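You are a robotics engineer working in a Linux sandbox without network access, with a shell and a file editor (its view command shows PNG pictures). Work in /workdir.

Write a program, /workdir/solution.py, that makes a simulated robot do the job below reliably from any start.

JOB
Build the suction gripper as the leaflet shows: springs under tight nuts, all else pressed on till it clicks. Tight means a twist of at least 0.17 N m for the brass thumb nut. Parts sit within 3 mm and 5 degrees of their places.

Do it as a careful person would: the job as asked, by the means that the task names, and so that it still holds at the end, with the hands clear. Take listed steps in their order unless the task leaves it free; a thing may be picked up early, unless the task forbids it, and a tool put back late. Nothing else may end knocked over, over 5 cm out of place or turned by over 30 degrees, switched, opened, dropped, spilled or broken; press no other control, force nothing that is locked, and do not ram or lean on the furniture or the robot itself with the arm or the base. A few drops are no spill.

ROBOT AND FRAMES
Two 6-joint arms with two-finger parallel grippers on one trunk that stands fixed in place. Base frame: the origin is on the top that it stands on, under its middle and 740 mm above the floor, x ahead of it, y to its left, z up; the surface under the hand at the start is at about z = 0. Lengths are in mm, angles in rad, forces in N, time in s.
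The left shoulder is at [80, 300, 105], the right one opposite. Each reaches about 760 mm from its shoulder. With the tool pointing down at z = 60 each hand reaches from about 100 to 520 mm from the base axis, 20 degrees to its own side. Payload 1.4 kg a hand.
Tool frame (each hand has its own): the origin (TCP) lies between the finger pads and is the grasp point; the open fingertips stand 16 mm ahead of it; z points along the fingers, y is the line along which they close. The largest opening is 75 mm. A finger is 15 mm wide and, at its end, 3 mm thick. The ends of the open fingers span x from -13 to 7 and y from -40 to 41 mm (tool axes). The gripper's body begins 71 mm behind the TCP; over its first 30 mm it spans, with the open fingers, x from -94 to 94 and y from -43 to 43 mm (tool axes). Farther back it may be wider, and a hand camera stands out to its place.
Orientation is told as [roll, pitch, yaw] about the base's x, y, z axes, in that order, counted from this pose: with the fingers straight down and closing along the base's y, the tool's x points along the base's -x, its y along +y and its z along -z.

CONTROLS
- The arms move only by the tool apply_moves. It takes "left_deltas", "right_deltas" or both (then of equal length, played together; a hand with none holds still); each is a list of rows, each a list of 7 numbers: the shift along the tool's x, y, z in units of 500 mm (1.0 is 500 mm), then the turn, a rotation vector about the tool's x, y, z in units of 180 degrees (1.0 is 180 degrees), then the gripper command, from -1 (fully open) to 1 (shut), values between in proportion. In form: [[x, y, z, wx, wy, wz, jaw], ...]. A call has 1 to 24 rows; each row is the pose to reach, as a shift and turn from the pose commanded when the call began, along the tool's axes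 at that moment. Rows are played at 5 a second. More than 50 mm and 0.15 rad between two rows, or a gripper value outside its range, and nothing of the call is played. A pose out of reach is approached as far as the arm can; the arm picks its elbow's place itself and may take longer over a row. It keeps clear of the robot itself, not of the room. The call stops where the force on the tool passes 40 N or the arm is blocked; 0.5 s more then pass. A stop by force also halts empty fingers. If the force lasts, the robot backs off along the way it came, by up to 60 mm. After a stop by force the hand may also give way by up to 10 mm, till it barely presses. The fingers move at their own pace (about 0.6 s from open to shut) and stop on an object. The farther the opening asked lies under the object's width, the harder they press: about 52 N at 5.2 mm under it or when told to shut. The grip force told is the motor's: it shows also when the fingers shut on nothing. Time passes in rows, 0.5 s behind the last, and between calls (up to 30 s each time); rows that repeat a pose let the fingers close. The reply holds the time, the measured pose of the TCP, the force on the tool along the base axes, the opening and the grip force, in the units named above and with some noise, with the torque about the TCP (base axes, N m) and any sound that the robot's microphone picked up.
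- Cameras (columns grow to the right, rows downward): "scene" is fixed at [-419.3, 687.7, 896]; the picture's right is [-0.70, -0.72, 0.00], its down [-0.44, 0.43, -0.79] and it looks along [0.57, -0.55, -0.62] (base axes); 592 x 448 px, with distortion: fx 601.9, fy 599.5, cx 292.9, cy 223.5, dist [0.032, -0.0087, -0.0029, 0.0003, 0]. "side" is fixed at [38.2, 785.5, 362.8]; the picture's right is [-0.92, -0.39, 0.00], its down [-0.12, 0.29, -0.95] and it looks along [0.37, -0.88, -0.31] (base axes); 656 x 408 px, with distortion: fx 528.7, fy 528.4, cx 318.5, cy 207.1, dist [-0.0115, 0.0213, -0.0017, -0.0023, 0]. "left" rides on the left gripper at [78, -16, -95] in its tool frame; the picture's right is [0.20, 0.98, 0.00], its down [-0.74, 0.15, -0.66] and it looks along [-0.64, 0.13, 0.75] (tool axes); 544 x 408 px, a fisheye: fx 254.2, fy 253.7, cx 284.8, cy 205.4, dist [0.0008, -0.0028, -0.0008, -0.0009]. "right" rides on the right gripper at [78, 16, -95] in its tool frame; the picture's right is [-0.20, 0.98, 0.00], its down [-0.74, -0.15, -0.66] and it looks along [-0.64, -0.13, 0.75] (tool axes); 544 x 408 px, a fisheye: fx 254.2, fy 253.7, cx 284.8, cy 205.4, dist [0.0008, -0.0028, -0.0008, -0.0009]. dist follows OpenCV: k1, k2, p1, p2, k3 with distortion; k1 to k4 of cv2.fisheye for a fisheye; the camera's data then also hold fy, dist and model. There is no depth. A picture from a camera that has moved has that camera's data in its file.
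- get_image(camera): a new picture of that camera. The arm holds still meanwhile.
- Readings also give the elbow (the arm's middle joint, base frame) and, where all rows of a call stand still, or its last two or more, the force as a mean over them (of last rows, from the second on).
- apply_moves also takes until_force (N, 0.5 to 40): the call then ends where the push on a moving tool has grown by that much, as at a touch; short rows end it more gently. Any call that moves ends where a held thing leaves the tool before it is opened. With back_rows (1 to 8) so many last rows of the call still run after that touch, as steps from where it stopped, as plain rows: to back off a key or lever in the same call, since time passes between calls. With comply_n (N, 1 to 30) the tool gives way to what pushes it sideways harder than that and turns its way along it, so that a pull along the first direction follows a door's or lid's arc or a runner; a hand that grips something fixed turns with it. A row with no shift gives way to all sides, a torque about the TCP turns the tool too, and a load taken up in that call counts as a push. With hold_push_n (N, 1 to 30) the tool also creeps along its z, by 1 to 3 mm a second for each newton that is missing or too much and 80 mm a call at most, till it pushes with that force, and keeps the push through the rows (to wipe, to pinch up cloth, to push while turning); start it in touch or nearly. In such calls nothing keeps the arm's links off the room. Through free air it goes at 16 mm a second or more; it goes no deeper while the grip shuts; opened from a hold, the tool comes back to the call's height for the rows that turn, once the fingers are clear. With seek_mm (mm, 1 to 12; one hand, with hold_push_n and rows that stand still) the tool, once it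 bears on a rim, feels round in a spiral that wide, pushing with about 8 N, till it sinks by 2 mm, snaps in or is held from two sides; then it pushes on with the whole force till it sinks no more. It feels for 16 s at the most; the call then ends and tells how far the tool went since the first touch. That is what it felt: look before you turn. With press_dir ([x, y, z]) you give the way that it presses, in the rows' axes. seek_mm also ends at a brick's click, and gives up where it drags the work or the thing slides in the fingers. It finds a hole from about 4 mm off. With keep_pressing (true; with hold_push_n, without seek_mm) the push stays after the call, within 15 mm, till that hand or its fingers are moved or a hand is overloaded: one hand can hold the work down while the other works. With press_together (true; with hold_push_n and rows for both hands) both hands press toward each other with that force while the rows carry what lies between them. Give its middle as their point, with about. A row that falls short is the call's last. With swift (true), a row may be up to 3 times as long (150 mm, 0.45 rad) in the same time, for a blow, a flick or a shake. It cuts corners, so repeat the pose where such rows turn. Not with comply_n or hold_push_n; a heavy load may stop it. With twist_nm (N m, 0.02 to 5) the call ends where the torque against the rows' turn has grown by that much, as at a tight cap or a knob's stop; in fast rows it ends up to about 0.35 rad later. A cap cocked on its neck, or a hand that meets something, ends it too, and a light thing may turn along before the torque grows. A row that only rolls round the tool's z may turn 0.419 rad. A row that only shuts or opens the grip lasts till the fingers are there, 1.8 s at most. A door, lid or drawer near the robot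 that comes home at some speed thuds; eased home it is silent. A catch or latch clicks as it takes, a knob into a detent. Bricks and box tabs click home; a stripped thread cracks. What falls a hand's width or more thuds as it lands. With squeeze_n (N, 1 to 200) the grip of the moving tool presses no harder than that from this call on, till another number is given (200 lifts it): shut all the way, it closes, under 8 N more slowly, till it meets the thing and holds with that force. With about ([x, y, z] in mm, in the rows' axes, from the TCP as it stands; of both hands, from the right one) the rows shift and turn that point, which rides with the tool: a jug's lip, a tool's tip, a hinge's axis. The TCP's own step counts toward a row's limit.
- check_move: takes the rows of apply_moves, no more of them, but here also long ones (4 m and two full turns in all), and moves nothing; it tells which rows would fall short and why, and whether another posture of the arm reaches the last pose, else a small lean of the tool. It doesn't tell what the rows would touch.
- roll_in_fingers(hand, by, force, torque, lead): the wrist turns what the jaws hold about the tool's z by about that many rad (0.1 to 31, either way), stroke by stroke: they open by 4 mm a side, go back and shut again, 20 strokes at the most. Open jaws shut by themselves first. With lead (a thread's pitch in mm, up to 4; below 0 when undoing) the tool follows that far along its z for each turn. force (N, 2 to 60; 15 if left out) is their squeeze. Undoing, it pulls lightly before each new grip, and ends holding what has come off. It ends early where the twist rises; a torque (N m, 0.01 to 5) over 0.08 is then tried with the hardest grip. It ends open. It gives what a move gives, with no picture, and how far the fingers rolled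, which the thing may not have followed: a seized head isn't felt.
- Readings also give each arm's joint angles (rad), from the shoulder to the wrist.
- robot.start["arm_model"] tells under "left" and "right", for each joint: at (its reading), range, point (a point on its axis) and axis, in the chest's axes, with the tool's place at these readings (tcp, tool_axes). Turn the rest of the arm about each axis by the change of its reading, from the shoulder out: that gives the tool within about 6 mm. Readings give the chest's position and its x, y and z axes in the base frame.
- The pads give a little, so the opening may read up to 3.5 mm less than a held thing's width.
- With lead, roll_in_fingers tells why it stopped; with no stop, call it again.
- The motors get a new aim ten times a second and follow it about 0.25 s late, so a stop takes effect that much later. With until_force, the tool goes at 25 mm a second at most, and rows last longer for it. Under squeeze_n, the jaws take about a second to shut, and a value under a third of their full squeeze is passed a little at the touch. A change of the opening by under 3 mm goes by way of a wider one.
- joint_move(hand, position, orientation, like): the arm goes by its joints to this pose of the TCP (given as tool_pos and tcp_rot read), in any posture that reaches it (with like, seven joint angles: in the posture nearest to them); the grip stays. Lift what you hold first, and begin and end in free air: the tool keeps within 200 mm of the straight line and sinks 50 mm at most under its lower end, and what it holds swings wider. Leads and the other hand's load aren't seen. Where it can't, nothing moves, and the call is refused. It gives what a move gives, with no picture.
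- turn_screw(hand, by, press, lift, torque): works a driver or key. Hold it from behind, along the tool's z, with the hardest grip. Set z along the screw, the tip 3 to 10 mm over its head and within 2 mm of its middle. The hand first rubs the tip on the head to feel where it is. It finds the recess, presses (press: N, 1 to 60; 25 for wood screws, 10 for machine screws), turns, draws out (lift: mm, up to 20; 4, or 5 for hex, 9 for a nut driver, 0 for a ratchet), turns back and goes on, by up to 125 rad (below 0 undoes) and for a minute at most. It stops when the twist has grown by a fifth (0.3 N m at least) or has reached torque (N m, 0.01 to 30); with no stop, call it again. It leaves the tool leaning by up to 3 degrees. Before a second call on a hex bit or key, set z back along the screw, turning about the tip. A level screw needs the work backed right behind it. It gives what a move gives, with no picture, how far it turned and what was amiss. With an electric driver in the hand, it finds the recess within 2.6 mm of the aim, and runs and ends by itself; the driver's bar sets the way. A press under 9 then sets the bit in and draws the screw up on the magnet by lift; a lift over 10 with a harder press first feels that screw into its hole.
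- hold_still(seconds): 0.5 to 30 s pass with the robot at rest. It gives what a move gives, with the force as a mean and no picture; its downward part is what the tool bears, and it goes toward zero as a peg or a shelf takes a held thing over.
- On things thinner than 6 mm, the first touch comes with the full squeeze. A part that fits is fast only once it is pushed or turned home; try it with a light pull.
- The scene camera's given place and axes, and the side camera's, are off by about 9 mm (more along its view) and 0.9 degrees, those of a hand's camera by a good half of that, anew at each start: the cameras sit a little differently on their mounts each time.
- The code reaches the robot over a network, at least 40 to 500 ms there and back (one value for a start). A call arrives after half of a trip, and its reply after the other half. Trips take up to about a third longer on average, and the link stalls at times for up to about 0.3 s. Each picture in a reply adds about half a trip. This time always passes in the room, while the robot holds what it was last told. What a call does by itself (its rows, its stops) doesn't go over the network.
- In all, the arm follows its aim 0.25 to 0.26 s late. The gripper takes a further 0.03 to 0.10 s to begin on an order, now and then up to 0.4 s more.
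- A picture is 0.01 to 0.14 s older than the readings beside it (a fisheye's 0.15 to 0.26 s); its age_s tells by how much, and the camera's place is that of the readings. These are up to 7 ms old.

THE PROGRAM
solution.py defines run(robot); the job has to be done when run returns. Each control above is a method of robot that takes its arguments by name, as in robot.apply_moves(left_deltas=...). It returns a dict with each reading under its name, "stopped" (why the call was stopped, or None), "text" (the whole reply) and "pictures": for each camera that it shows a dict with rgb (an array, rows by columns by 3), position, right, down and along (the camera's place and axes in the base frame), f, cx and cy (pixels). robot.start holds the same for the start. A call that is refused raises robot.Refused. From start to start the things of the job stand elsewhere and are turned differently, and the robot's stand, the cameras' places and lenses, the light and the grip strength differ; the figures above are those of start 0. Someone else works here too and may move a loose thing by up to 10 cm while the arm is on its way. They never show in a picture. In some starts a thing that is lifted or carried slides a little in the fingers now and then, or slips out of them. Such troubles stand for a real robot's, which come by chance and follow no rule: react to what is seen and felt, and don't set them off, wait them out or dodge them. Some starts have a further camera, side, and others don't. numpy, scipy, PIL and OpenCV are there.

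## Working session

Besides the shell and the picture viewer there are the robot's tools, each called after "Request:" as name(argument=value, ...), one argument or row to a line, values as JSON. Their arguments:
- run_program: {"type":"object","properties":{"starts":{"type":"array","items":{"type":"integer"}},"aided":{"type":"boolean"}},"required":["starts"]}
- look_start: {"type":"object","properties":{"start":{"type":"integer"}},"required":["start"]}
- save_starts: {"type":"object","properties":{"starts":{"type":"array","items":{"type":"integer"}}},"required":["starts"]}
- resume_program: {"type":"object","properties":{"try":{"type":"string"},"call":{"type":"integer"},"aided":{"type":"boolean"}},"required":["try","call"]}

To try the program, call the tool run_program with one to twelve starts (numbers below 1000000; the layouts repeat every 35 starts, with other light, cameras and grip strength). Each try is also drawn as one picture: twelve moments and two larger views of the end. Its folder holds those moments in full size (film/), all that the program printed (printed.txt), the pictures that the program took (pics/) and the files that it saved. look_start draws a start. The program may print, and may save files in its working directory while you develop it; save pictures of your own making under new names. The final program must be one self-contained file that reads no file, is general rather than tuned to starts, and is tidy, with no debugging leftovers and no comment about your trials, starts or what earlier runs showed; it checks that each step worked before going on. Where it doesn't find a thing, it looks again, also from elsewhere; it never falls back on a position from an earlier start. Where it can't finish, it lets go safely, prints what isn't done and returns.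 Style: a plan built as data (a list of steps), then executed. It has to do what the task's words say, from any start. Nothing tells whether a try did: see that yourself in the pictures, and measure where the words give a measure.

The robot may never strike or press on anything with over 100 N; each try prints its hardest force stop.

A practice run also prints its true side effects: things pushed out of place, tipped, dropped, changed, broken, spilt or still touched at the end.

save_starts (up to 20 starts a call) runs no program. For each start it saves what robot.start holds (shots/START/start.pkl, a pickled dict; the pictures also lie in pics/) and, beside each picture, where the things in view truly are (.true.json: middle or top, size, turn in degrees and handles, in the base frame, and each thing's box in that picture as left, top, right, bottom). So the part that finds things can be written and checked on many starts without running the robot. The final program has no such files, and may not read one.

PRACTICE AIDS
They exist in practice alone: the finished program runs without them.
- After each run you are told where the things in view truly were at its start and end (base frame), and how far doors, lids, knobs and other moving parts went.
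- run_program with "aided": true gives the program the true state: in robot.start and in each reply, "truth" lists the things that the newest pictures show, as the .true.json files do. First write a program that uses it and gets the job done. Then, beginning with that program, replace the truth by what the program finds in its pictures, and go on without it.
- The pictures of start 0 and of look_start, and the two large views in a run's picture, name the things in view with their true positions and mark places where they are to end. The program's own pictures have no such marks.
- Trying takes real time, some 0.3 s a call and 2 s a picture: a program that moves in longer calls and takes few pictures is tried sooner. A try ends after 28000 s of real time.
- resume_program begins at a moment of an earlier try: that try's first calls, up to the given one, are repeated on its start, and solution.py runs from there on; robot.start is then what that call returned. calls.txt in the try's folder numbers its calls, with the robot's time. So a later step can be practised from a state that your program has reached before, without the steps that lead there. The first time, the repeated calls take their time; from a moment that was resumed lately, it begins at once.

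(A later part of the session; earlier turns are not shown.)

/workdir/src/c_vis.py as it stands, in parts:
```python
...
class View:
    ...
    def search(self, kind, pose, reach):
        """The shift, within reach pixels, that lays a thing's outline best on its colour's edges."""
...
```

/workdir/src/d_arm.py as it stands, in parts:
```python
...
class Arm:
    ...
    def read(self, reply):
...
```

Request:
run_program(
  starts=[1,2,3,4,6,8,9,10],
  aided=true,
)

```text
start 1: the program ran to its end; ended at 2152 s after 884 calls; force stops 0; side effects: none; picture: runs/025_start1/film.png
truly, at the start (base frame, mm): spring middle [466.0, 208.0, 13.0], turned 15.0 degrees; spring middle [436.0, -118.0, 13.0], turned 51.0 degrees; spring middle [280.0, 68.0, 13.0], turned 86.0 degrees; spring middle [584.0, 118.0, 13.0], turned 143.0 degrees; vacuum ejector middle [320.0, 276.0, 16.0], turned 107.0 degrees; silencer middle [191.0, 99.0, 13.0], turned -55.0 degrees; box probe middle [459.0, 52.0, 26.0], turned -119.0 degrees; blanking cap middle [200.0, -225.0, 9.0], turned -160.0 degrees; blanking cap middle [601.0, -368.0, 9.0], turned -21.0 degrees; brass thumb nut middle [374.0, -213.0, 8.0], turned 110.0 degrees; suction cup middle [335.0, -380.0, 19.0], turned -152.0 degrees; brass thumb nut middle [537.0, 348.0, 8.0], turned 20.0 degrees; suction cup middle [432.0, -240.0, 19.0], turned 87.0 degrees; brass thumb nut middle [479.0, -110.0, 8.0], turned 159.0 degrees; suction cup middle [544.0, -117.0, 19.0], turned 74.0 degrees; brass thumb nut middle [388.0, 235.0, 8.0], turned 148.0 degrees
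truly, at the end (base frame, mm): spring middle [294.0, 35.0, 63.0], turned -15.0 degrees; spring middle [386.0, -135.0, 63.0], turned 57.0 degrees; spring middle [295.0, -136.0, 63.0], turned 29.0 degrees; spring middle [385.0, 35.0, 63.0], turned 102.0 degrees; vacuum ejector middle [340.0, -26.0, 66.0], turned 90.0 degrees; silencer middle [174.0, 89.0, 9.0], turned -16.0 degrees; box probe middle [340.0, -88.0, 76.0], turned -140.0 degrees; blanking cap middle [390.0, -50.0, 59.0], turned -127.0 degrees; blanking cap middle [290.0, -50.0, 59.0], turned 21.0 degrees; brass thumb nut middle [295.0, -135.0, 84.0], turned 134.0 degrees; suction cup middle [385.0, -135.0, 113.0], turned -109.0 degrees; brass thumb nut middle [719.0, 361.0, 8.0], turned 65.0 degrees; suction cup middle [385.0, 35.0, 113.0], turned 122.0 degrees; brass thumb nut middle [385.0, -135.0, 84.0], turned 162.0 degrees; suction cup middle [295.0, -135.0, 113.0], turned 86.0 degrees; brass thumb nut middle [385.0, 35.0, 84.0], turned 97.0 degrees
the silencer did not go over its pin
the silencer did not go over its pin
the left arm was stopped: stopped in row 12 (left hand): the held thing left the tool; the commanded pose is now the measured one

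start 2: the program ran to its end; ended at 2697 s after 1204 calls; force stops 0; side effects: none; picture: runs/025_start2/film.png
truly, at the start (base frame, mm): spring middle [410.0, 406.0, 13.0], turned -8.0 degrees; spring middle [393.0, 109.0, 13.0], turned 73.0 degrees; spring middle [330.0, 165.0, 13.0], turned 88.0 degrees; spring middle [328.0, 229.0, 13.0], turned -128.0 degrees; vacuum ejector middle [400.0, 302.0, 16.0], turned -56.0 degrees; silencer middle [196.0, 284.0, 13.0], turned -19.0 degrees; box probe middle [492.0, -41.0, 26.0], turned 23.0 degrees; blanking cap middle [508.0, -295.0, 9.0], turned -149.0 degrees; blanking cap middle [284.0, -366.0, 9.0], turned 89.0 degrees; brass thumb nut middle [422.0, 180.0, 8.0], turned -92.0 degrees; suction cup middle [325.0, -287.0, 19.0], turned 148.0 degrees; brass thumb nut middle [308.0, 109.0, 8.0], turned 40.0 degrees; suction cup middle [514.0, -503.0, 19.0], turned -139.0 degrees; brass thumb nut middle [486.0, 65.0, 8.0], turned 76.0 degrees; suction cup middle [430.0, -183.0, 19.0], turned -171.0 degrees; brass thumb nut middle [576.0, 247.0, 8.0], turned -36.0 degrees
truly, at the end (base frame, mm): spring middle [385.0, 36.0, 63.0], turned -70.0 degrees; spring middle [294.0, -135.0, 63.0], turned 41.0 degrees; spring middle [384.0, -135.0, 63.0], turned 55.0 degrees; spring middle [295.0, 35.0, 63.0], turned -162.0 degrees; vacuum ejector middle [340.0, -26.0, 66.0], turned -91.0 degrees; silencer middle [190.0, 277.0, 9.0], turned -67.0 degrees; box probe middle [340.0, -88.0, 76.0], turned 29.0 degrees; blanking cap middle [390.0, -50.0, 59.0], turned -112.0 degrees; blanking cap middle [290.0, -50.0, 59.0], turned 153.0 degrees; brass thumb nut middle [295.0, -135.0, 84.0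], turned -155.0 degrees; suction cup middle [295.0, 35.0, 113.0], turned -160.0 degrees; brass thumb nut middle [385.0, -135.0, 84.0], turned -16.0 degrees; suction cup middle [385.0, -135.0, 113.0], turned -88.0 degrees; brass thumb nut middle [385.0, 35.0, 84.0], turned 45.0 degrees; suction cup middle [295.0, -135.0, 113.0], turned -130.0 degrees; brass thumb nut middle [295.0, 35.0, 84.0], turned -100.0 degrees
the silencer did not go over its pin
the silencer did not go over its pin
the silencer did not go over its pin
things round the silencer are not as they were seen
the silencer did not go over its pin
the suction cup did not go over its pin

start 3: the program ran to its end; ended at 2068 s after 857 calls; force stops 0; side effects: none; picture: runs/025_start3/film.png
truly, at the start (base frame, mm): spring middle [513.0, 178.0, 13.0], turned 89.0 degrees; spring middle [452.0, -50.0, 13.0], turned 41.0 degrees; spring middle [183.0, 350.0, 13.0], turned -113.0 degrees; spring middle [464.0, 331.0, 13.0], turned -118.0 degrees; vacuum ejector middle [439.0, 155.0, 16.0], turned 52.0 degrees; silencer middle [535.0, 348.0, 13.0], turned -150.0 degrees; box probe middle [264.0, 175.0, 26.0], turned -69.0 degrees; blanking cap middle [239.0, -281.0, 9.0], turned -50.0 degrees; blanking cap middle [417.0, -255.0, 9.0], turned 139.0 degrees; brass thumb nut middle [352.0, 242.0, 8.0], turned 78.0 degrees; suction cup middle [212.0, -207.0, 19.0], turned -10.0 degrees; brass thumb nut middle [356.0, 440.0, 8.0], turned 75.0 degrees; suction cup middle [202.0, -85.0, 19.0], turned -78.0 degrees; brass thumb nut middle [315.0, 304.0, 8.0], turned 23.0 degrees; suction cup middle [395.0, -155.0, 19.0], turned -42.0 degrees; brass thumb nut middle [453.0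, 54.0, 8.0], turned 98.0 degrees
truly, at the end (base frame, mm): spring middle [385.0, 135.0, 63.0], turned 77.0 degrees; spring middle [385.0, -35.0, 63.0], turned 43.0 degrees; spring middle [294.0, 135.0, 63.0], turned 153.0 degrees; spring middle [295.0, -34.0, 63.0], turned -177.0 degrees; vacuum ejector middle [340.0, 74.0, 66.0], turned -90.0 degrees; silencer middle [340.0, 74.0, 87.0], turned 165.0 degrees; box probe middle [340.0, 12.0, 76.0], turned -72.0 degrees; blanking cap middle [290.0, 50.0, 59.0], turned 1.0 degrees; blanking cap middle [390.0, 50.0, 59.0], turned 180.0 degrees; brass thumb nut middle [385.0, -35.0, 84.0], turned 17.0 degrees; suction cup middle [212.0, -207.0, 19.0], turned -10.0 degrees; brass thumb nut middle [295.0, 135.0, 84.0], turned -12.0 degrees; suction cup middle [385.0, 135.0, 113.0], turned -37.0 degrees; brass thumb nut middle [295.0, -35.0, 84.0], turned -54.0 degrees; suction cup middle [295.0, -35.0, 113.0], turned -16.0 degrees; brass thumb nut middle [295.0, 134.0, 100.0], turned -120.0 degrees
the left arm was stopped: stopped in row 15 (left hand): the held thing left the tool; the commanded pose is now the measured one
the suction cup did not go over its pin
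the suction cup did not go over its pin
the suction cup did not go over its pin
the right arm was stopped: a pose was out of reach
the suction cup did not go over its pin

start 4: the program ran to its end; ended at 2157 s after 1016 calls; force stops 0; side effects: none; picture: runs/025_start4/film.png
truly, at the start (base frame, mm): spring middle [252.0, 121.0, 13.0], turned 144.0 degrees; spring middle [413.0, 140.0, 13.0], turned 112.0 degrees; spring middle [185.0, 71.0, 13.0], turned -165.0 degrees; spring middle [478.0, -132.0, 13.0], turned -5.0 degrees; vacuum ejector middle [507.0, -246.0, 16.0], turned 55.0 degrees; silencer middle [446.0, -170.0, 13.0], turned -158.0 degrees; box probe middle [237.0, -648.0, 26.0], turned 161.0 degrees; blanking cap middle [401.0, -721.0, 9.0], turned -109.0 degrees; blanking cap middle [319.0, -594.0, 9.0], turned 81.0 degrees; brass thumb nut middle [248.0, -154.0, 8.0], turned 14.0 degrees; suction cup middle [480.0, -524.0, 19.0], turned -123.0 degrees; brass thumb nut middle [386.0, -115.0, 8.0], turned -38.0 degrees; suction cup middle [155.0, -521.0, 19.0], turned 85.0 degrees; brass thumb nut middle [416.0, -35.0, 8.0], turned -123.0 degrees; suction cup middle [407.0, -572.0, 19.0], turned 79.0 degrees; brass thumb nut middle [462.0, 35.0, 8.0], turned 19.0 degrees
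truly, at the end (base frame, mm): spring middle [295.0, -165.0, 63.0], turned 102.0 degrees; spring middle [386.0, -165.0, 63.0], turned 84.0 degrees; spring middle [294.0, -335.0, 63.0], turned 118.0 degrees; spring middle [385.0, -335.0, 63.0], turned -25.0 degrees; vacuum ejector middle [340.0, -226.0, 66.0], turned 90.0 degrees; silencer middle [340.0, -226.0, 87.0], turned -162.0 degrees; box probe middle [340.0, -288.0, 76.0], turned -127.0 degrees; blanking cap middle [290.0, -250.0, 59.0], turned -50.0 degrees; blanking cap middle [390.0, -250.0, 59.0], turned 139.0 degrees; brass thumb nut middle [295.0, -165.0, 84.0], turned -129.0 degrees; suction cup middle [477.0, -524.0, 19.0], turned -132.0 degrees; brass thumb nut middle [296.0, -335.0, 100.0], turned 152.0 degrees; suction cup middle [295.0, -165.0, 113.0], turned -178.0 degrees; brass thumb nut middle [295.0, -335.0, 84.0], turned 172.0 degrees; suction cup middle [385.0, -334.0, 113.0], turned 112.0 degrees; brass thumb nut middle [385.0, -335.0, 84.0], turned -49.0 degrees
the blanking cap did not go over its pin
the fingers closed to 0.0 mm on the spring
the right arm was stopped: stopped in row 16 (right hand): the held thing left the tool; the commanded pose is now the measured one
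the right arm was stopped: stopped in row 11 (right hand): the held thing left the tool; the commanded pose is now the measured one
the suction cup did not go over its pin
the suction cup did not go over its pin
the suction cup did not go over its pin
the suction cup did not go over its pin
the suction cup did not go over its pin

start 6: the program ran to its end; ended at 2064 s after 947 calls; force stops 0; side effects: none; picture: runs/025_start6/film.png
truly, at the start (base frame, mm): spring middle [468.0, 354.0, 13.0], turned 82.0 degrees; spring middle [269.0, 276.0, 13.0], turned -120.0 degrees; spring middle [428.0, 330.0, 13.0], turned 83.0 degrees; spring middle [169.0, 114.0, 13.0], turned -167.0 degrees; vacuum ejector middle [300.0, 405.0, 16.0], turned -117.0 degrees; silencer middle [470.0, 269.0, 13.0], turned -87.0 degrees; box probe middle [454.0, 91.0, 26.0], turned -80.0 degrees; blanking cap middle [385.0, -375.0, 9.0], turned 179.0 degrees; blanking cap middle [350.0, -169.0, 9.0], turned -163.0 degrees; brass thumb nut middle [195.0, 430.0, 8.0], turned -121.0 degrees; suction cup middle [424.0, 199.0, 19.0], turned -155.0 degrees; brass thumb nut middle [483.0, 183.0, 8.0], turned -76.0 degrees; suction cup middle [165.0, -114.0, 19.0], turned -19.0 degrees; brass thumb nut middle [533.0, 230.0, 8.0], turned 153.0 degrees; suction cup middle [458.0, -253.0, 19.0], turned -168.0 degrees; brass thumb nut middle [348.0, 179.0, 8.0], turned 155.0 degrees
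truly, at the end (base frame, mm): spring middle [385.0, 135.0, 63.0], turned 45.0 degrees; spring middle [385.0, -35.0, 63.0], turned -158.0 degrees; spring middle [295.0, 135.0, 63.0], turned 42.0 degrees; spring middle [295.0, -35.0, 63.0], turned 157.0 degrees; vacuum ejector middle [340.0, 74.0, 66.0], turned 90.0 degrees; silencer middle [340.0, 74.0, 87.0], turned -121.0 degrees; box probe middle [340.0, 12.0, 76.0], turned -110.0 degrees; blanking cap middle [290.0, 50.0, 59.0], turned -112.0 degrees; blanking cap middle [390.0, 50.0, 59.0], turned -140.0 degrees; brass thumb nut middle [295.0, -35.0, 84.0], turned 107.0 degrees; suction cup middle [295.0, -35.0, 113.0], turned 117.0 degrees; brass thumb nut middle [385.0, -35.0, 84.0], turned -129.0 degrees; suction cup middle [385.0, 135.0, 113.0], turned 30.0 degrees; brass thumb nut middle [295.0, 135.0, 84.0], turned 108.0 degrees; suction cup middle [385.0, -35.0, 113.0], turned -135.0 degrees; brass thumb nut middle [294.0, 135.0, 100.0], turned 99.0 degrees
the left arm was stopped: a pose was out of reach
the left arm was stopped: a pose was out of reach
the left arm was stopped: stopped in row 11 (left hand): the held thing left the tool; the commanded pose is now the measured one
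the suction cup did not go over its pin
the suction cup did not go over its pin
the suction cup did not go over its pin
the suction cup did not go over its pin
the suction cup did not go over its pin

start 8: the program ran to its end; ended at 1174 s after 533 calls; force stops 0; side effects: none; picture: runs/025_start8/film.png
truly, at the start (base frame, mm): spring middle [523.0, 68.0, 13.0], turned -116.0 degrees; spring middle [242.0, -239.0, 13.0], turned 28.0 degrees; spring middle [489.0, -75.0, 13.0], turned -83.0 degrees; spring middle [291.0, 36.0, 13.0], turned 172.0 degrees; vacuum ejector middle [451.0, -221.0, 16.0], turned -172.0 degrees; silencer middle [561.0, -20.0, 13.0], turned -12.0 degrees; box probe middle [457.0, -697.0, 26.0], turned -163.0 degrees; blanking cap middle [514.0, -117.0, 9.0], turned 175.0 degrees; blanking cap middle [415.0, -615.0, 9.0], turned -89.0 degrees; brass thumb nut middle [345.0, -114.0, 8.0], turned -48.0 degrees; suction cup middle [313.0, -410.0, 19.0], turned 155.0 degrees; brass thumb nut middle [420.0, -400.0, 8.0], turned 22.0 degrees; suction cup middle [272.0, -104.0, 19.0], turned 80.0 degrees; brass thumb nut middle [436.0, -104.0, 8.0], turned 133.0 degrees; suction cup middle [160.0, -439.0, 19.0], turned 139.0 degrees; brass thumb nut middle [434.0, 163.0, 8.0], turned 73.0 degrees
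truly, at the end (base frame, mm): spring middle [295.0, -165.0, 63.0], turned -153.0 degrees; spring middle [385.0, -165.0, 63.0], turned 55.0 degrees; spring middle [294.0, -335.0, 63.0], turned -117.0 degrees; spring middle [385.0, -335.0, 63.0], turned 109.0 degrees; vacuum ejector middle [340.0, -226.0, 66.0], turned -90.0 degrees; silencer middle [340.0, -226.0, 87.0], turned -27.0 degrees; box probe middle [340.0, -288.0, 76.0], turned -121.0 degrees; blanking cap middle [390.0, -250.0, 59.0], turned 161.0 degrees; blanking cap middle [290.0, -250.0, 59.0], turned -31.0 degrees; brass thumb nut middle [385.0, -165.0, 84.0], turned -28.0 degrees; suction cup middle [385.0, -335.0, 113.0], turned -179.0 degrees; brass thumb nut middle [295.0, -335.0, 84.0], turned 11.0 degrees; suction cup middle [385.0, -165.0, 113.0], turned 37.0 degrees; brass thumb nut middle [385.0, -335.0, 84.0], turned 75.0 degrees; suction cup middle [295.0, -335.0, 113.0], turned -151.0 degrees; brass thumb nut middle [295.0, -165.0, 84.0], turned 5.0 degrees
things round the brass thumb nut are not as they were seen
the right arm was stopped: stopped in row 11 (right hand): the held thing left the tool; the commanded pose is now the measured one

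start 9: the program ran to its end; ended at 1641 s after 857 calls; force stops 2, the hardest at 40 N; side effects: none; picture: runs/025_start9/film.png
truly, at the start (base frame, mm): spring middle [436.0, 309.0, 13.0], turned -169.0 degrees; spring middle [528.0, 340.0, 13.0], turned 18.0 degrees; spring middle [207.0, 20.0, 13.0], turned -145.0 degrees; spring middle [481.0, 355.0, 13.0], turned 18.0 degrees; vacuum ejector middle [185.0, 418.0, 16.0], turned -123.0 degrees; silencer middle [182.0, 225.0, 13.0], turned -138.0 degrees; box probe middle [292.0, -276.0, 26.0], turned -78.0 degrees; blanking cap middle [426.0, -113.0, 9.0], turned 162.0 degrees; blanking cap middle [467.0, -179.0, 9.0], turned 11.0 degrees; brass thumb nut middle [413.0, 198.0, 8.0], turned -27.0 degrees; suction cup middle [355.0, -96.0, 19.0], turned 164.0 degrees; brass thumb nut middle [474.0, 85.0, 8.0], turned -18.0 degrees; suction cup middle [445.0, -53.0, 19.0], turned -137.0 degrees; brass thumb nut middle [361.0, 385.0, 8.0], turned -179.0 degrees; suction cup middle [531.0, -37.0, 19.0], turned 157.0 degrees; brass thumb nut middle [249.0, 235.0, 8.0], turned -19.0 degrees
truly, at the end (base frame, mm): spring middle [295.0, -35.0, 63.0], turned 131.0 degrees; spring middle [295.0, 135.0, 63.0], turned -16.0 degrees; spring middle [384.0, -35.0, 63.0], turned -174.0 degrees; spring middle [385.0, 135.0, 63.0], turned -17.0 degrees; vacuum ejector middle [340.0, 74.0, 66.0], turned 90.0 degrees; silencer middle [340.0, 74.0, 87.0], turned -180.0 degrees; box probe middle [340.0, 12.0, 76.0], turned -36.0 degrees; blanking cap middle [390.0, 50.0, 59.0], turned -177.0 degrees; blanking cap middle [290.0, 50.0, 59.0], turned 48.0 degrees; brass thumb nut middle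 [398.0, 30.0, 63.0], turned -6.0 degrees; suction cup middle [385.0, 135.0, 113.0], turned 148.0 degrees; brass thumb nut middle [367.0, 51.0, 58.0], turned 51.0 degrees; suction cup middle [470.0, -56.0, 17.0], turned 144.0 degrees; brass thumb nut middle [385.0, -35.0, 84.0], turned 94.0 degrees; suction cup middle [295.0, -35.0, 113.0], turned 177.0 degrees; brass thumb nut middle [288.0, 1.0, 63.0], turned -108.0 degrees
the right arm was stopped: stopped in row 16 (right hand): the held thing left the tool; the commanded pose is now the measured one
the right arm was stopped: stopped in row 11 (right hand): the held thing left the tool; the commanded pose is now the measured one
the right arm was stopped: stopped in row 9 (right hand): the held thing left the tool; the commanded pose is now the measured one
the right arm was stopped: stopped in row 11 (right hand): the held thing left the tool; the commanded pose is now the measured one
the left arm was stopped: stopped in row 3 (left hand): the force on the tool passed its limit at 40 N (the readings are from after the stop); the commanded pose is now the measured one
the fingers closed to 0.0 mm on the suction cup
the right arm was stopped: stopped in row 3 (right hand): the force on the tool passed its limit at 40 N (the readings are from after the stop); the commanded pose is now the measured one
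things round the suction cup are not as they were seen
the fingers closed to 30.6 mm on the suction cup
the fingers closed to 18.3 mm on the suction cup
things round the suction cup are not as they were seen
things round the suction cup are not as they were seen
the fingers closed to 44.0 mm on the suction cup

start 10: the program ran to its end; ended at 1949 s after 885 calls; force stops 0; side effects: none; picture: runs/025_start10/film.png
truly, at the start (base frame, mm): spring middle [284.0, 8.0, 13.0], turned 50.0 degrees; spring middle [503.0, -79.0, 13.0], turned 4.0 degrees; spring middle [406.0, -22.0, 13.0], turned -99.0 degrees; spring middle [499.0, 0.0, 13.0], turned 0.0 degrees; vacuum ejector middle [384.0, 25.0, 16.0], turned -26.0 degrees; silencer middle [445.0, -207.0, 13.0], turned 137.0 degrees; box probe middle [234.0, -202.0, 26.0], turned 36.0 degrees; blanking cap middle [348.0, -382.0, 9.0], turned 167.0 degrees; blanking cap middle [459.0, -265.0, 9.0], turned -164.0 degrees; brass thumb nut middle [273.0, 152.0, 8.0], turned -152.0 degrees; suction cup middle [405.0, -583.0, 19.0], turned 74.0 degrees; brass thumb nut middle [326.0, 271.0, 8.0], turned -98.0 degrees; suction cup middle [210.0, -547.0, 19.0], turned 84.0 degrees; brass thumb nut middle [508.0, 77.0, 8.0], turned 150.0 degrees; suction cup middle [244.0, -406.0, 19.0], turned 126.0 degrees; brass thumb nut middle [153.0, -98.0, 8.0], turned -33.0 degrees
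truly, at the end (base frame, mm): spring middle [384.0, -235.0, 63.0], turned 4.0 degrees; spring middle [385.0, -65.0, 63.0], turned 14.0 degrees; spring middle [294.0, -235.0, 63.0], turned -168.0 degrees; spring middle [295.0, -65.0, 63.0], turned 21.0 degrees; vacuum ejector middle [340.0, -126.0, 66.0], turned 90.0 degrees; silencer middle [340.0, -126.0, 87.0], turned 155.0 degrees; box probe middle [340.0, -188.0, 76.0], turned 40.0 degrees; blanking cap middle [290.0, -150.0, 59.0], turned -144.0 degrees; blanking cap middle [390.0, -150.0, 59.0], turned -156.0 degrees; brass thumb nut middle [295.0, -235.0, 84.0], turned 138.0 degrees; suction cup middle [385.0, -235.0, 113.0], turned 125.0 degrees; brass thumb nut middle [385.0, -65.0, 84.0], turned -160.0 degrees; suction cup middle [295.0, -235.0, 113.0], turned 154.0 degrees; brass thumb nut middle [385.0, -65.0, 100.0], turned 167.0 degrees; suction cup middle [295.0, -65.0, 113.0], turned -159.0 degrees; brass thumb nut middle [385.0, -235.0, 84.0], turned -106.0 degrees
the right arm was stopped: stopped in row 15 (right hand): the held thing left the tool; the commanded pose is now the measured one
things round the brass thumb nut are not as they were seen
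the fingers closed to 0.0 mm on the brass thumb nut
the suction cup did not go over its pin
the suction cup did not go over its pin
the suction cup did not go over its pin
the suction cup did not go over its pin
the suction cup did not go over its pin
```

```bash
cd /workdir; for d in runs/025*; do echo == $d; grep 'COUNT\|FAILED\|END\|Error' $d/out.txt; grep -B3 -A1 'before regain' $d/out.txt | cut -c1-260 | head -40; done
```

```text
== runs/025_start1
COUNT [2, 1, 1, 1, 4, 4, 4]
FAILED silencer at (0, 24) on the plate the right arm was stopped: stopped in row 1 (right hand): the held thing left the tool; the commanded pose is now the measured one
FAILED brass thumb nut at (-45, 85) on the plate the brass thumb nut has slipped out of the fingers
END 1882s cpu 29
look 49 set_down 2 [ 0.02 -0.02  0.05]
grip silencer [ 4.23  0.   22.42] tilt 0.1 true-est [2.06 7.16 9.65] tilt 44 yaw -24.0 None
   follow5 r 1037.7 p [177.7  92.9  29.4] lag [-15  36  26 -44  -1 -14] F [-0.3  0.5 10.5] M [-0.09, 0.02, -0.03] gap 14.5 14.8  
   before regain r 1039.7 p [176.   94.1  35.7] lag [ -4  10  10 -12   4  -1] F [-1.3 -0.4  0.8] M [-0.04, 0.01, -0.01] gap 0.0 29.1 stopped in row 1 (right hand): the held thing left the tool; the commanded pose is now the measured one ['stopped in row 1 (rig
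   regain r 1040.7 p [176.1  94.2  35.7] lag [0 0 0 0 0 0] F [-0.2 -0.8 -0.4] M [-0.02, -0.01, 0.0] gap 0.0 29.5  
--
   follow4 l 1806.5 p [529.3 350.1  48.7] lag [  1  25 -15  26   1   1] F [-2.3 -0.3 -0.8] M [0.02, -0.05, -0.01] gap 23.5 36.1  
>> screw brass thumb nut at (-45, 85) on the plate 1602s cpu 24
>> lower brass thumb nut at (-45, 85) on the plate 7.5 1602s cpu 24
   before regain l 1809.5 p [493.9 297.5 164.1] lag [ 844 -311  561 -116  -32  -24] F [-2.8  0.6 -1. ] M [-0.08, 0.01, 0.02] gap 0.0 6.3 stopped in row 12 (left hand): the held thing left the tool; the commanded pose is now the measured one ['heard: thud', 'st
   regain l 1810.5 p [495.  299.5 166.6] lag [ 4 -2  8  0 -1 -1] F [ 0.9 -0.6  1.3] M [0.03, 0.02, 0.01] gap 0.0 6.3  
== runs/025_start10
COUNT [2, 1, 1, 1, 4, 4, 4]
FAILED brass thumb nut at (-45, 85) on the plate no brass thumb nut within reach
FAILED suction cup at (45, 85) on the plate too many attempts
END 1988s cpu 34
   follow13 r 791.2 p [390.8 -73.5  97. ] lag [ 11  16  -7  13   2 -30] F [-1.2 -0.6 -0.8] M [0.01, 0.0, -0.03] gap 44.9 0.0  
   follow16 r 795.0 p [379.2 -56.7  96. ] lag [-9 27 -8 22 18 23] F [-2.2  0.7 -0.6] M [-0.05, 0.09, 0.06] gap 23.9 28.4  
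   follow13 r 798.3 p [390.9 -73.1  97.2] lag [ 10  12  -1   9   1 -31] F [-2.3 -1.7 -0.3] M [0.02, -0.03, -0.04] gap 44.7 0.0  
   before regain r 801.9 p [372.7 -44.6 100.1] lag [-19  32  -3  43  69 127] F [1.3 0.8 1.2] M [0.03, 0.0, -0.02] gap 0.0 0.0 stopped in row 15 (right hand): the held thing left the tool; the commanded pose is now the measured one ['stopped in row 15 (right ha
   regain r 802.8 p [371.3 -45.4  99.8] lag [-1  1 -1  3  2 23] F [-0.7 -0.1 -0.2] M [-0.01, 0.01, 0.05] gap 0.0 0.0  
== runs/025_start2
COUNT [2, 1, 1, 1, 4, 4, 4]
FAILED silencer at (0, 24) on the plate too many attempts
END 2343s cpu 34
== runs/025_start3
COUNT [2, 1, 1, 1, 4, 4, 4]
FAILED brass thumb nut at (45, 85) on the plate no brass thumb nut within reach
FAILED suction cup at (-45, 85) on the plate too many attempts
END 1955s cpu 30
   follow13 l 933.6 p [288.2 130.1  94.3] lag [ -8  14 -20  18  19  18] F [-0.7  1.1  0.1] M [-0.04, 0.0, 0.01] gap 44.9 0.1  
   follow16 l 937.7 p [292.9 136.8  93.5] lag [  1  21 -16  24  15 -31] F [-2.4  0.4 -0.9] M [-0.02, -0.12, 0.23] gap 23.9 28.6  
   follow13 l 941.2 p [288.9 130.1  94.1] lag [ -6  14 -20  23  18  27] F [-1.9  0.7 -1.4] M [-0.04, -0.04, -0.02] gap 44.9 0.0  
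   before regain l 944.9 p [308.4 156.   94.4] lag [  19   17  -18   64  -90 -207] F [1.3 0.5 0. ] M [0.05, 0.05, 0.05] gap 1.7 0.8 stopped in row 15 (left hand): the held thing left the tool; the commanded pose is now the measured one ['stopped in row 15 (lef
   regain l 946.0 p [309.4 156.6  94. ] lag [  2   2  -2   7  -5 -19] F [-0.4  0.7 -0.4] M [0.0, 0.01, 0.03] gap 0.0 44.1  
--
grip suction cup [ 3.3  -0.   29.53] tilt 0.1 true-est [-55.95 231.93   0.5 ] tilt 0 yaw -42.0 None
   follow5 r 1773.9 p [ 441.1 -383.3   62.1] lag [ -4 -22 -21  12  -2  -8] F [-0.1 -0.5 -0.5] M [0.01, -0.07, 0.0] gap 34.2 34.3  
>> press suction cup at (-45, 85) on the plate 1647s cpu 26
   before regain r 1779.0 p [293.4 132.8 160.5] lag [  12 -185  342 -186  -10  -19] F [-0.7 -0.7  0.3] M [0.01, -0.06, 0.01] gap 34.2 34.0  ['right hand out of reach, approached as far as the arm can: row 21 (row 21: joint 4 at its end (1 is at the shoulder); 
   regain r 1780.0 p [288.3 123.1 145.9] lag [  1  12 -10  -6  -2  -2] F [ 0.2  0.2 -0.2] M [0.0, 0.02, 0.02] gap 34.2 34.3  
== runs/025_start4
COUNT [2, 1, 1, 1, 4, 4, 4]
FAILED brass thumb nut at (-45, 85) on the plate no brass thumb nut within reach
FAILED brass thumb nut at (45, 85) on the plate no brass thumb nut within reach
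FAILED suction cup at (-45, -85) on the plate too many attempts
END 2094s cpu 36
   follow13 r 741.9 p [ 291.8 -340.    93.9] lag [ 10  16 -24  21 -17 -33] F [-1.8 -0.4 -1.4] M [-0.04, 0.04, -0.01] gap 45.1 0.1  
   follow16 r 745.7 p [ 298.6 -323.8   94. ] lag [ -8  19 -17  35  24  29] F [-1.3  1.9  0.7] M [-0.02, -0.23, 0.11] gap 23.3 30.9  
   follow13 r 748.9 p [ 292.9 -338.9   94.7] lag [  8  14 -19  19 -16 -31] F [-0.8  0.5 -1.4] M [-0.01, 0.02, -0.03] gap 44.4 0.0  
   before regain r 752.9 p [ 303.5 -308.7   97.1] lag [-20  13  -6  34  98  26] F [ 0.4  0.2 -0.2] M [-0.03, 0.01, 0.01] gap 0.0 42.8 stopped in row 16 (right hand): the held thing left the tool; the commanded pose is now the measured one ['stopped in row 16 (
   regain r 753.7 p [ 301.4 -308.4   96.9] lag [-1  1 -1  2  2  0] F [-0.5 -0.8 -0.3] M [0.02, 0.02, -0.01] gap 0.0 43.1  
--
   follow13 r 1125.0 p [ 295.  -171.1   95.2] lag [  6  19 -21  17  -1 -38] F [-1.7 -1.6 -0.4] M [0.03, -0.02, -0.01] gap 44.7 0.0  
   follow16 r 1128.8 p [ 293.2 -160.7   94.5] lag [-10  19 -11  24   7  31] F [-1.1  0.2 -0.3] M [0.06, -0.02, 0.25] gap 23.8 28.6  
   follow13 r 1132.0 p [ 296.6 -170.4   96.3] lag [  6  18 -16  16  -2 -32] F [ 0.1 -0.5 -1. ] M [0.02, -0.04, -0.03] gap 44.9 0.0  
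   before regain r 1134.7 p [ 270.8 -176.2   98.6] lag [ -29   75  -57  176  171 1615] F [0.  0.3 0.2] M [0.01, 0.03, -0.02] gap 0.0 43.0 stopped in row 11 (right hand): the held thing left the tool; the commanded pose is now the measured one ['stopped in row 
   regain r 1135.5 p [ 271.1 -177.2   98.6] lag [-2  0  0 -1  0 22] F [-0.7 -0.7 -0.7] M [0.04, 0.0, 0.03] gap 0.0 44.0  
== runs/025_start6
COUNT [2, 1, 1, 1, 4, 4, 4]
FAILED brass thumb nut at (45, 85) on the plate no brass thumb nut within reach
FAILED suction cup at (-45, 85) on the plate too many attempts
END 2043s cpu 32
   follow3 l 524.1 p [193.4 427.8  35.7] lag [ -2  -3  16 -15   2   5] F [0.  0.8 0.4] M [-0.03, 0.0, -0.02] gap 45.0 0.0  
   follow2 l 525.1 p [194.1 429.8  36.1] lag [-13 -23  14   4  13 -16] F [0.8 1.4 0.5] M [-0.01, -0.01, 0.01] gap 45.0 0.1  
   follow2 l 526.1 p [193.9 430.3  37.8] lag [ -7 -15   0  23   1 -12] F [ 1.4 -0.8  0.4] M [0.04, -0.02, 0.01] gap 45.0 0.1  
   before regain l 526.9 p [193.9 430.2  37.8] lag [ -8   0  14  23   0 -12] F [ 0.3  1.3 -0.2] M [0.05, 0.0, 0.01] gap 45.0 0.0  ["left hand out of reach, approached as far as the arm can: row 1 (row 1: the arm would meet the robot's body; short by 7.0 mm and
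   regain l 527.7 p [193.6 429.6  37.8] lag [ 0 -1  0  1  2  0] F [ 0.9  0.1 -0.4] M [0.02, 0.0, -0.01] gap 45.0 0.0  
--
   follow10 l 535.5 p [190.  427.7  79.4] lag [ -4  11  13 -20  -2 -11] F [ 0.3 -1.1  0.6] M [-0.03, 0.05, 0.02] gap 44.8 0.0  
look 71 pick 0 [-0.  0. -0.]
   follow3 l 536.9 p [189.6 428.9  36.9] lag [  4  11  12 -22 -12  -5] F [-0.3  0.6  1.4] M [-0.02, 0.04, 0.0] gap 44.8 0.0  
   before regain l 537.7 p [190.  430.2  35.6] lag [ 15  34  64 -91   0  17] F [ 0.1 -0.3  0.4] M [-0.02, 0.04, 0.07] gap 44.8 0.1  ["left hand out of reach, approached as far as the arm can: row 1 (row 1: the arm would meet the robot's body; short by 8.0 mm a
   regain l 538.5 p [190.4 430.3  35.6] lag [-2  1  0  1 -3 -2] F [ 0.7 -0.9  0.1] M [-0.04, 0.0, 0.0] gap 44.8 0.1  
--
   follow13 l 960.3 p [288.7 129.8  95.3] lag [ -2  14 -18  21   3  36] F [-0.7  0.2 -1.2] M [-0.03, -0.01, -0.02] gap 45.1 0.0  
   follow16 l 964.1 p [291.3 135.   94.2] lag [  2  20 -14  22   4 -36] F [-1.2  0.6  0.2] M [-0.05, -0.11, 0.24] gap 23.9 28.2  
   follow13 l 967.3 p [288.  130.2  96.3] lag [ -3  15 -15  15   1  37] F [-0.8  0.5 -1. ] M [-0.01, -0.02, -0.02] gap 45.0 0.0  
   before regain l 970.0 p [271.3 151.5  97.4] lag [   31    71   -59   179  -193 -1712] F [ 0.4 -0.2  0.2] M [0.0, -0.01, 0.0] gap 0.4 0.0 stopped in row 11 (left hand): the held thing left the tool; the commanded pose is now the measured one ['stopped in row
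   regain l 970.8 p [270.6 150.7  97.4] lag [ -1  -1   0  -1   0 -21] F [-0.1  0.  -0.2] M [0.0, -0.06, 0.03] gap 0.1 45.3  
== runs/025_start8
COUNT [2, 1, 1, 1, 4, 4, 4]
FAILED suction cup at (-45, 85) on the plate the suction cup has slipped out of the fingers
END 1102s cpu 24
grip suction cup [-0.78  0.   28.98] tilt 0.1 true-est [ 1.28 -0.5   0.5 ] tilt 0 yaw 156.0 None
   follow4 r 1072.0 p [ 303.9 -406.7   57.6] lag [  3 -23 -22  21  -1  -2] F [-0.1  0.4 -0.7] M [0.02, -0.02, -0.04] gap 34.6 31.8  
>> press suction cup at (-45, 85) on the plate 1031s cpu 22
   before regain r 1074.8 p [ 298.6 -367.   158.6] lag [ 814   31    3  -75  -31 -168] F [-1.  -2.1 -1.5] M [0.2, -0.02, -0.03] gap 0.0 11.9 stopped in row 11 (right hand): the held thing left the tool; the commanded pose is now the measured one ['heard: thud'
   regain r 1075.7 p [ 298.8 -366.9  158.1] lag [ 3 -1 -2  1  0  0] F [-0.3  0.5  0.7] M [0.02, -0.02, 0.0] gap 0.0 11.5  
== runs/025_start9
COUNT [2, 1, 1, 1, 4, 4, 4]
FAILED brass thumb nut at (45, -85) on the plate no brass thumb nut within reach
FAILED brass thumb nut at (-45, -85) on the plate no brass thumb nut within reach
FAILED brass thumb nut at (45, 85) on the plate no brass thumb nut within reach
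FAILED brass thumb nut at (-45, 85) on the plate no brass thumb nut within reach
FAILED suction cup at (-45, 85) on the plate the right arm was stopped: stopped in row 22 (right hand): the held thing left the tool; the commanded pose is now the measured one
FAILED suction cup at (45, -85) on the plate too many attempts
END 1420s cpu 43
   follow13 r 561.3 p [390.8 -40.4  95.3] lag [  8  19 -17  19  -2 -28] F [-1.5 -1.8 -0.8] M [0.04, -0.01, 0.01] gap 44.4 0.1  
   follow16 r 565.1 p [377.8 -25.5  94. ] lag [ -7  28 -13  22  19  20] F [-2.3  0.7  0.6] M [-0.06, 0.25, 0.04] gap 23.4 30.9  
   follow13 r 568.3 p [390.6 -39.8  95.7] lag [  7  20 -16  20   0 -32] F [-1.6 -2.1 -0.9] M [0.02, -0.05, -0.01] gap 44.6 0.1  
   before regain r 572.5 p [371.4 -12.1 100. ] lag [-20  30   4  21  73  16] F [0.4 1.  1.6] M [-0.07, 0.0, -0.02] gap 0.2 41.4 stopped in row 16 (right hand): the held thing left the tool; the commanded pose is now the measured one ['stopped in row 16 (right 
   regain r 573.3 p [371.  -12.3  99. ] lag [-1  1 -1  0  2  1] F [-0.4  0.2 -0.2] M [-0.04, -0.03, 0.0] gap 0.2 41.7  
--
   follow34 r 634.0 p [386.5 -37.7  94.2] lag [  4 -36  21 -21 -20  -8] F [2.7 1.7 1.2] M [-0.04, -0.03, -0.03] gap 45.2 0.0  
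   follow16 r 637.9 p [381.3 -31.3  92.3] lag [ -1  24 -10  18  -9  25] F [-1.4 -2.1  0.3] M [0.14, -0.14, 0.17] gap 23.7 29.2  
   follow13 r 641.1 p [389.3 -39.4  95.8] lag [  3  22 -19  20  -3 -30] F [-2.3 -1.2 -0.7] M [0.01, 0.01, 0.0] gap 44.7 0.1  
   before regain r 643.7 p [363.6 -50.3  98. ] lag [ -17   84  -88  205  154 1690] F [0.7 0.8 0.8] M [-0.01, 0.0, -0.01] gap 0.0 42.0 stopped in row 11 (right hand): the held thing left the tool; the commanded pose is now the measured one ['stopped in row 11 (
   regain r 644.6 p [364.  -51.7  96.9] lag [-1  1 -2  4  3 34] F [ 1.4 -0.6  0.6] M [0.1, 0.0, 0.0] gap 0.0 41.2  
--
   follow34 r 717.0 p [386.1 -38.3  94.4] lag [  1 -31  14 -18 -19  -8] F [2. 2. 0.] M [-0.03, 0.02, 0.01] gap 45.1 0.2  
   follow16 r 721.4 p [380.3 -31.6  93.4] lag [ -1  32 -19  23  -5  25] F [-1.6 -2.2 -0.9] M [0.18, -0.19, 0.2] gap 23.7 31.5  
   follow13 r 724.6 p [389.3 -41.1  96.5] lag [  6  26 -22  19  -1 -32] F [-1.5 -1.8 -1. ] M [-0.01, -0.04, -0.02] gap 44.7 0.0  
   before regain r 726.9 p [376.1 -57.8  98. ] lag [ -15   88  -93  205  237 2312] F [-0.1 -0.2 -0.8] M [-0.02, -0.02, 0.01] gap 0.0 0.1 stopped in row 9 (right hand): the held thing left the tool; the commanded pose is now the measured one ['stopped in row 9 
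   regain r 727.7 p [377.3 -58.3  98.1] lag [ 0 -2  3 -2 -3 16] F [-1.2 -0.3 -0.6] M [-0.01, 0.0, 0.02] gap 0.0 0.1  
--
   follow34 r 787.0 p [385.9 -38.6  93.9] lag [  2 -24   0  -5 -19  -9] F [1.8 0.8 1.3] M [-0.08, -0.01, 0.02] gap 45.0 0.0  
   follow16 r 790.8 p [380.1 -31.3  92.6] lag [ -2  27 -12  19  -9  37] F [-2.1 -2.6  0.7] M [0.12, -0.1, 0.22] gap 23.9 28.6  
   follow13 r 794.0 p [388.9 -40.7  96.4] lag [  5  22 -17  15  -1 -33] F [-1.9 -1.5 -0.7] M [0.03, -0.01, -0.01] gap 44.9 0.0  
   before regain r 796.6 p [364.7 -52.9  98.3] lag [ -19   92  -96  209  150 1753] F [ 1.  -0.4  0.1] M [0.01, 0.01, -0.03] gap 0.3 41.1 stopped in row 11 (right hand): the held thing left the tool; the commanded pose is now the measured one ['stopped in row 1
   regain r 797.4 p [365.2 -53.6  98.3] lag [-1  0  0  0  0 20] F [0.3 0.3 0.5] M [0.0, 0.0, 0.02] gap 0.3 40.8  
--
   follow3 l 1044.6 p [444.6 -31.2  19.8] lag [  17   26 -170  116  -41   24] F [-3.5  2.  -1. ] M [-0.05, -0.01, -0.07] gap 56.3 0.3  
   follow3 l 1045.8 p [439.  -37.2  18.3] lag [  20   31 -182  125  -82   24] F [-2.2  2.5 -1.3] M [0.0, -0.05, -0.01] gap 56.3 0.0  
   follow3 l 1047.1 p [439.4 -38.4  20.1] lag [  20   30 -174  122  -80   23] F [-1.6  1.7 -0.4] M [0.02, -0.03, -0.03] gap 56.3 0.1  
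   before regain l 1048.2 p [438.6 -37.6  16.6] lag [ 20 -55   8 -22 -81  25] F [-2.   0.8  2. ] M [-0.08, 0.01, -0.01] gap 56.2 0.1 stopped in row 3 (left hand): the force on the tool passed its limit at 40 N (the readings are from after the stop); the comman
   regain l 1049.0 p [438.7 -37.9  16.7] lag [0 0 0 0 0 0] F [-1.2  0.2 -0.5] M [0.01, -0.03, -0.01] gap 56.3 0.0  ['stops so far: 1, the hardest at 40 N']
--
   follow6 r 1315.6 p [289.8 133.5 130.1] lag [ 25 -33  26 -19  13  20] F [1.5 3.5 0.9] M [-0.02, 0.04, 0.04] gap 34.2 32.9  ['stops so far: 1, the hardest at 40 N']
   push15 r 1319.2 p [289.4 112.8 104.8] lag [17  9 26 -1  8  3] F [-1.6 -2.9 -1.6] M [0.02, 0.01, -0.01] gap 34.2 33.3  ['stops so far: 1, the hardest at 40 N']
push (3, 9, 2.2) from [-0.29  0.75 11.03] off [ -2.24 -22.77 -14.73]
   before regain r 1320.4 p [277.   88.4  71.1] lag [  3 -17 126 -33  13  -7] F [-1.9 -2.8 -0.6] M [0.01, -0.03, 0.07] gap 34.2 32.9 stopped in row 3 (right hand): the force on the tool passed its limit at 40 N (the readings are from after the stop); the comma
   regain r 1321.2 p [276.7  87.7  72.2] lag [-1  0  3 -7 -1  0] F [-0.8 -2.   0.5] M [-0.02, 0.01, 0.0] gap 34.2 32.8  ['stops so far: 2, the hardest at 40 N']
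>> report the right arm was stopped: stopped in row 3 (right hand): the force on the tool passed its limit at 40 N (the readings are from after the stop); the commanded pose is now the measured one 1179s cpu 31
>> recover 1179s cpu 31
>> set_down 1179s cpu 31
   before regain r 1326.1 p [ 297.3 -294.3  159.8] lag [-319   44  -31  -63   12    5] F [ 0.7 -0.1 -0.4] M [0.02, -0.05, 0.0] gap 0.2 28.8 stopped in row 22 (right hand): the held thing left the tool; the commanded pose is now the measured one ['heard: thud',
   regain r 1326.9 p [ 297.4 -294.6  159.7] lag [ 0  0  0  0 -1  0] F [0. 0. 0.] M [0.01, -0.03, 0.0] gap 0.2 29.1  ['stops so far: 2, the hardest at 40 N']
```

```bash
cd /workdir && cat > st.py <<'EOF'
import sys,glob,re
for d in sorted(glob.glob(f'runs/{sys.argv[1]}*')):
    L=open(d+'/out.txt').read().split('\n'); out=[]; n=0; g=''
    for l in L:
        if l.startswith('>> pick'): n=0
        if l.startswith('push (3, 9, 2.2)'): n+=1
        if l.startswith('grip'):
            m=re.search(r'true-est \[(.*?)\] tilt (\d+)',l); 
            if m: v=[float(x) for x in m[1].split()]; g='%.1f,%.1f,%.1f/%s'%(*v,m[2]) if abs(v[0])+abs(v[1])<30 else '?'
        if l.startswith('DONE'): out.append('%s:%d(%s)'%(l.split(' at ')[0].split()[-1][:3],n,g))
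        if l.startswith('>> report'): out.append('[%s %d(%s)]'%(l[10:40],n,g))
    print(d[5:],' '.join(out))
EOF
python3 st.py 025
```

```text
025_start1 cap:3(-0.0,-0.3,1.1/1) cap:9(-1.2,-1.7,1.4/1) eje:2(0.3,-0.3,-0.8/1) [the silencer did not go over i 24(-0.0,-0.1,-0.8/1)] [the silencer did not go over i 24(3.2,3.0,-4.0/90)] pro:2(0.2,-0.2,0.1/0) spr:1(-3.8,-3.9,-2.0/21) spr:1(0.5,0.4,-1.0/0) spr:1(1.4,-2.2,-1.4/1) spr:14(4.9,-4.2,-1.6/1) nut:1(0.4,-0.1,-0.5/0) nut:1(0.7,-0.0,-1.2/0) nut:2(-0.9,0.5,0.4/0) [the left arm was stopped: stop 0(0.8,0.5,0.0/0)] cup:8(0.2,0.9,0.5/2) cup:9(?) cup:8(-0.5,-0.3,0.0/1) cup:3(0.5,0.8,0.5/1)
025_start10 cap:1(0.1,-0.2,-0.1/1) cap:2(0.4,0.4,-1.0/0) eje:1(-0.3,0.7,0.3/1) sil:1(-0.3,0.5,0.5/0) pro:2(-0.3,-0.1,1.2/0) spr:1(-0.2,-0.3,0.3/1) spr:1(1.4,0.3,0.6/1) spr:1(0.7,1.0,0.8/0) spr:1(0.7,0.1,-1.1/0) nut:1(-0.4,0.4,0.5/0) nut:1(0.1,0.3,-0.1/0) [the right arm was stopped: sto 1(0.9,-1.6,-2.6/1)] [things round the brass thumb n 0(0.9,-1.6,-2.6/1)] [the fingers closed to 0.0 mm o 0(0.9,-1.6,-2.6/1)] nut:1(-0.5,2.9,0.6/1) cup:1(0.3,1.3,-0.1/0) [the suction cup did not go ove 24(-0.7,-0.3,1.4/0)] [the suction cup did not go ove 24(0.7,0.3,1.1/0)] [the suction cup did not go ove 24(0.4,0.2,1.7/1)] [the suction cup did not go ove 24(-0.1,1.0,0.7/0)] [the suction cup did not go ove 24(1.2,1.1,1.5/0)] cup:1(0.8,-0.4,1.9/0) cup:2(0.4,0.0,1.0/0)
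025_start2 cap:5(-1.3,-1.1,0.3/1) cap:3(-0.9,0.2,-0.3/0) eje:1(0.1,1.6,1.1/0) [the silencer did not go over i 24(-2.0,2.3,1.6/0)] [the silencer did not go over i 24(3.8,-3.5,-2.6/89)] [the silencer did not go over i 24(2.9,-4.0,-2.0/89)] [things round the silencer are  0(4.5,2.7,7.7/92)] [the silencer did not go over i 24(-1.4,1.4,-2.5/90)] pro:3(-0.1,0.4,0.3/0) spr:1(-0.7,-0.5,2.0/0) spr:1(-0.1,-0.5,1.1/0) spr:1(-0.2,0.1,0.7/0) spr:1(-0.0,-0.5,0.8/1) nut:8(-2.7,-1.1,2.2/1) nut:3(-1.0,1.9,0.8/1) nut:2(-1.0,1.1,-0.6/0) nut:5(-1.4,2.2,1.4/0) cup:2(0.8,1.4,-0.9/1) [the suction cup did not go ove 24(?)] cup:1(?) cup:4(2.5,2.1,0.1/0) cup:4(0.6,0.1,1.3/0)
025_start3 cap:3(-0.8,0.3,0.8/0) cap:1(1.3,1.4,0.6/0) eje:1(-0.2,0.3,0.2/1) sil:5(-0.8,0.3,0.1/0) pro:1(0.0,-0.3,-0.5/0) spr:1(0.1,-1.1,0.3/0) spr:1(1.7,1.6,-0.7/0) spr:1(1.2,-0.9,-0.3/0) spr:1(0.6,-0.6,0.4/0) nut:2(-1.8,1.3,0.0/0) nut:1(0.0,0.2,0.6/0) [the left arm was stopped: stop 1(-1.1,0.6,1.2/0)] nut:1(-1.8,0.2,0.5/0) cup:2(0.2,-0.3,-0.4/0) [the suction cup did not go ove 24(?)] [the suction cup did not go ove 24(?)] [the suction cup did not go ove 24(?)] [the right arm was stopped: a p 0(?)] [the suction cup did not go ove 24(?)] cup:5(?) cup:2(1.2,1.1,0.4/0)
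025_start4 cap:1(-0.6,0.1,0.0/0) [the blanking cap did not go ov 24(3.6,0.9,2.0/0)] cap:1(0.3,-0.1,0.6/1) eje:2(0.5,-0.5,-0.1/0) sil:3(-1.1,-0.5,-2.0/1) pro:1(-0.8,-0.1,1.2/0) spr:1(0.7,0.1,0.5/0) spr:1(1.2,-0.1,-1.0/1) spr:1(1.1,0.6,0.2/0) [the fingers closed to 0.0 mm o 0(1.1,0.6,0.2/0)] spr:1(2.4,0.5,0.8/1) [the right arm was stopped: sto 1(-0.1,0.4,-1.8/0)] nut:1(1.5,-0.1,-0.4/1) nut:11(-4.4,0.5,0.6/0) [the right arm was stopped: sto 1(0.0,-0.0,0.8/1)] cup:7(?) cup:1(0.4,0.6,1.6/0) cup:1(-0.5,0.2,1.0/3) [the suction cup did not go ove 24(4.0,-0.7,1.0/0)] [the suction cup did not go ove 24(1.5,-0.7,2.1/1)] [the suction cup did not go ove 24(-6.7,0.8,0.7/2)] [the suction cup did not go ove 24(0.9,0.1,0.1/1)] [the suction cup did not go ove 24(1.7,-0.1,0.2/1)]
025_start6 cap:2(-0.8,-0.2,0.1/0) cap:1(0.3,0.2,0.0/0) eje:2(0.2,0.9,1.9/1) sil:10(-0.2,0.3,-0.4/0) pro:8(-1.2,1.8,0.2/0) spr:2(0.9,1.0,-0.2/0) spr:2(0.7,-0.7,1.4/0) spr:2(0.8,-0.7,0.9/0) spr:1(0.9,-1.4,-0.8/0) [the left arm was stopped: a po 0(0.9,-1.4,-0.8/0)] [the left arm was stopped: a po 0(0.9,-1.4,-0.8/0)] nut:1(0.9,-0.1,1.2/0) nut:1(2.1,-2.4,2.1/0) [the left arm was stopped: stop 1(0.8,0.1,-0.5/1)] nut:1(0.1,0.5,0.6/0) cup:1(1.3,0.1,-0.7/1) [the suction cup did not go ove 24(1.3,-0.6,0.6/0)] [the suction cup did not go ove 24(1.3,-0.9,0.6/1)] [the suction cup did not go ove 24(0.3,0.4,-0.3/0)] [the suction cup did not go ove 24(2.7,-1.2,1.6/0)] [the suction cup did not go ove 24(1.3,-1.1,0.7/0)] cup:9(1.0,0.6,0.7/1) cup:1(1.4,-1.0,0.6/0)
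025_start8 cap:1(0.8,0.3,-1.7/0) cap:1(1.9,0.2,-1.4/0) eje:3(-1.0,1.4,-14.3/2) sil:19(5.6,1.6,-1.8/0) pro:4(3.5,0.2,1.1/1) spr:1(0.9,-0.6,-0.1/1) spr:1(2.0,-0.2,-1.5/0) spr:1(1.3,0.3,0.8/0) spr:1(-1.2,2.2,1.5/0) nut:1(-1.2,0.1,-0.7/1) nut:1(-0.6,0.6,-0.5/0) nut:1(-0.4,0.6,-2.9/1) [things round the brass thumb n 0(-0.4,0.6,-2.9/1)] nut:1(0.1,0.2,-0.1/1) [the right arm was stopped: sto 0(1.3,-0.5,0.5/0)] cup:1(0.6,1.0,0.1/0) cup:1(1.4,0.3,1.6/0) cup:1(0.8,-0.0,0.3/0)
025_start9 cap:1(0.5,1.5,-0.8/1) cap:1(0.5,-0.4,-0.7/1) eje:3(0.2,2.0,1.1/0) sil:2(0.4,-0.4,-0.4/0) pro:3(-0.5,-1.0,1.4/0) spr:1(0.8,0.2,0.8/1) spr:1(-0.8,0.7,1.0/0) spr:1(-0.6,0.1,1.8/0) spr:2(-2.0,1.1,1.8/1) [the right arm was stopped: sto 1(-3.7,3.9,4.0/1)] [the right arm was stopped: sto 1(-1.0,2.7,1.3/1)] [the right arm was stopped: sto 1(-1.9,1.1,1.4/2)] [the right arm was stopped: sto 1(-1.4,0.9,0.9/3)] [the left arm was stopped: stop 0(-1.4,0.9,0.9/3)] [the fingers closed to 0.0 mm o 0(-1.4,0.9,0.9/3)] [the right arm was stopped: sto 17(?)] [things round the suction cup a 0(?)] cup:6(0.1,-0.6,1.3/1) cup:2(-0.5,-0.3,-3.1/1) [the fingers closed to 30.6 mm  0(-0.5,-0.3,-3.1/1)] [the fingers closed to 18.3 mm  0(-0.5,-0.3,-3.1/1)] [things round the suction cup a 0(-0.5,-0.3,-3.1/1)] [things round the suction cup a 0(-0.5,-0.3,-3.1/1)] [the fingers closed to 44.0 mm  0(-0.5,-0.3,-3.1/1)]
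```

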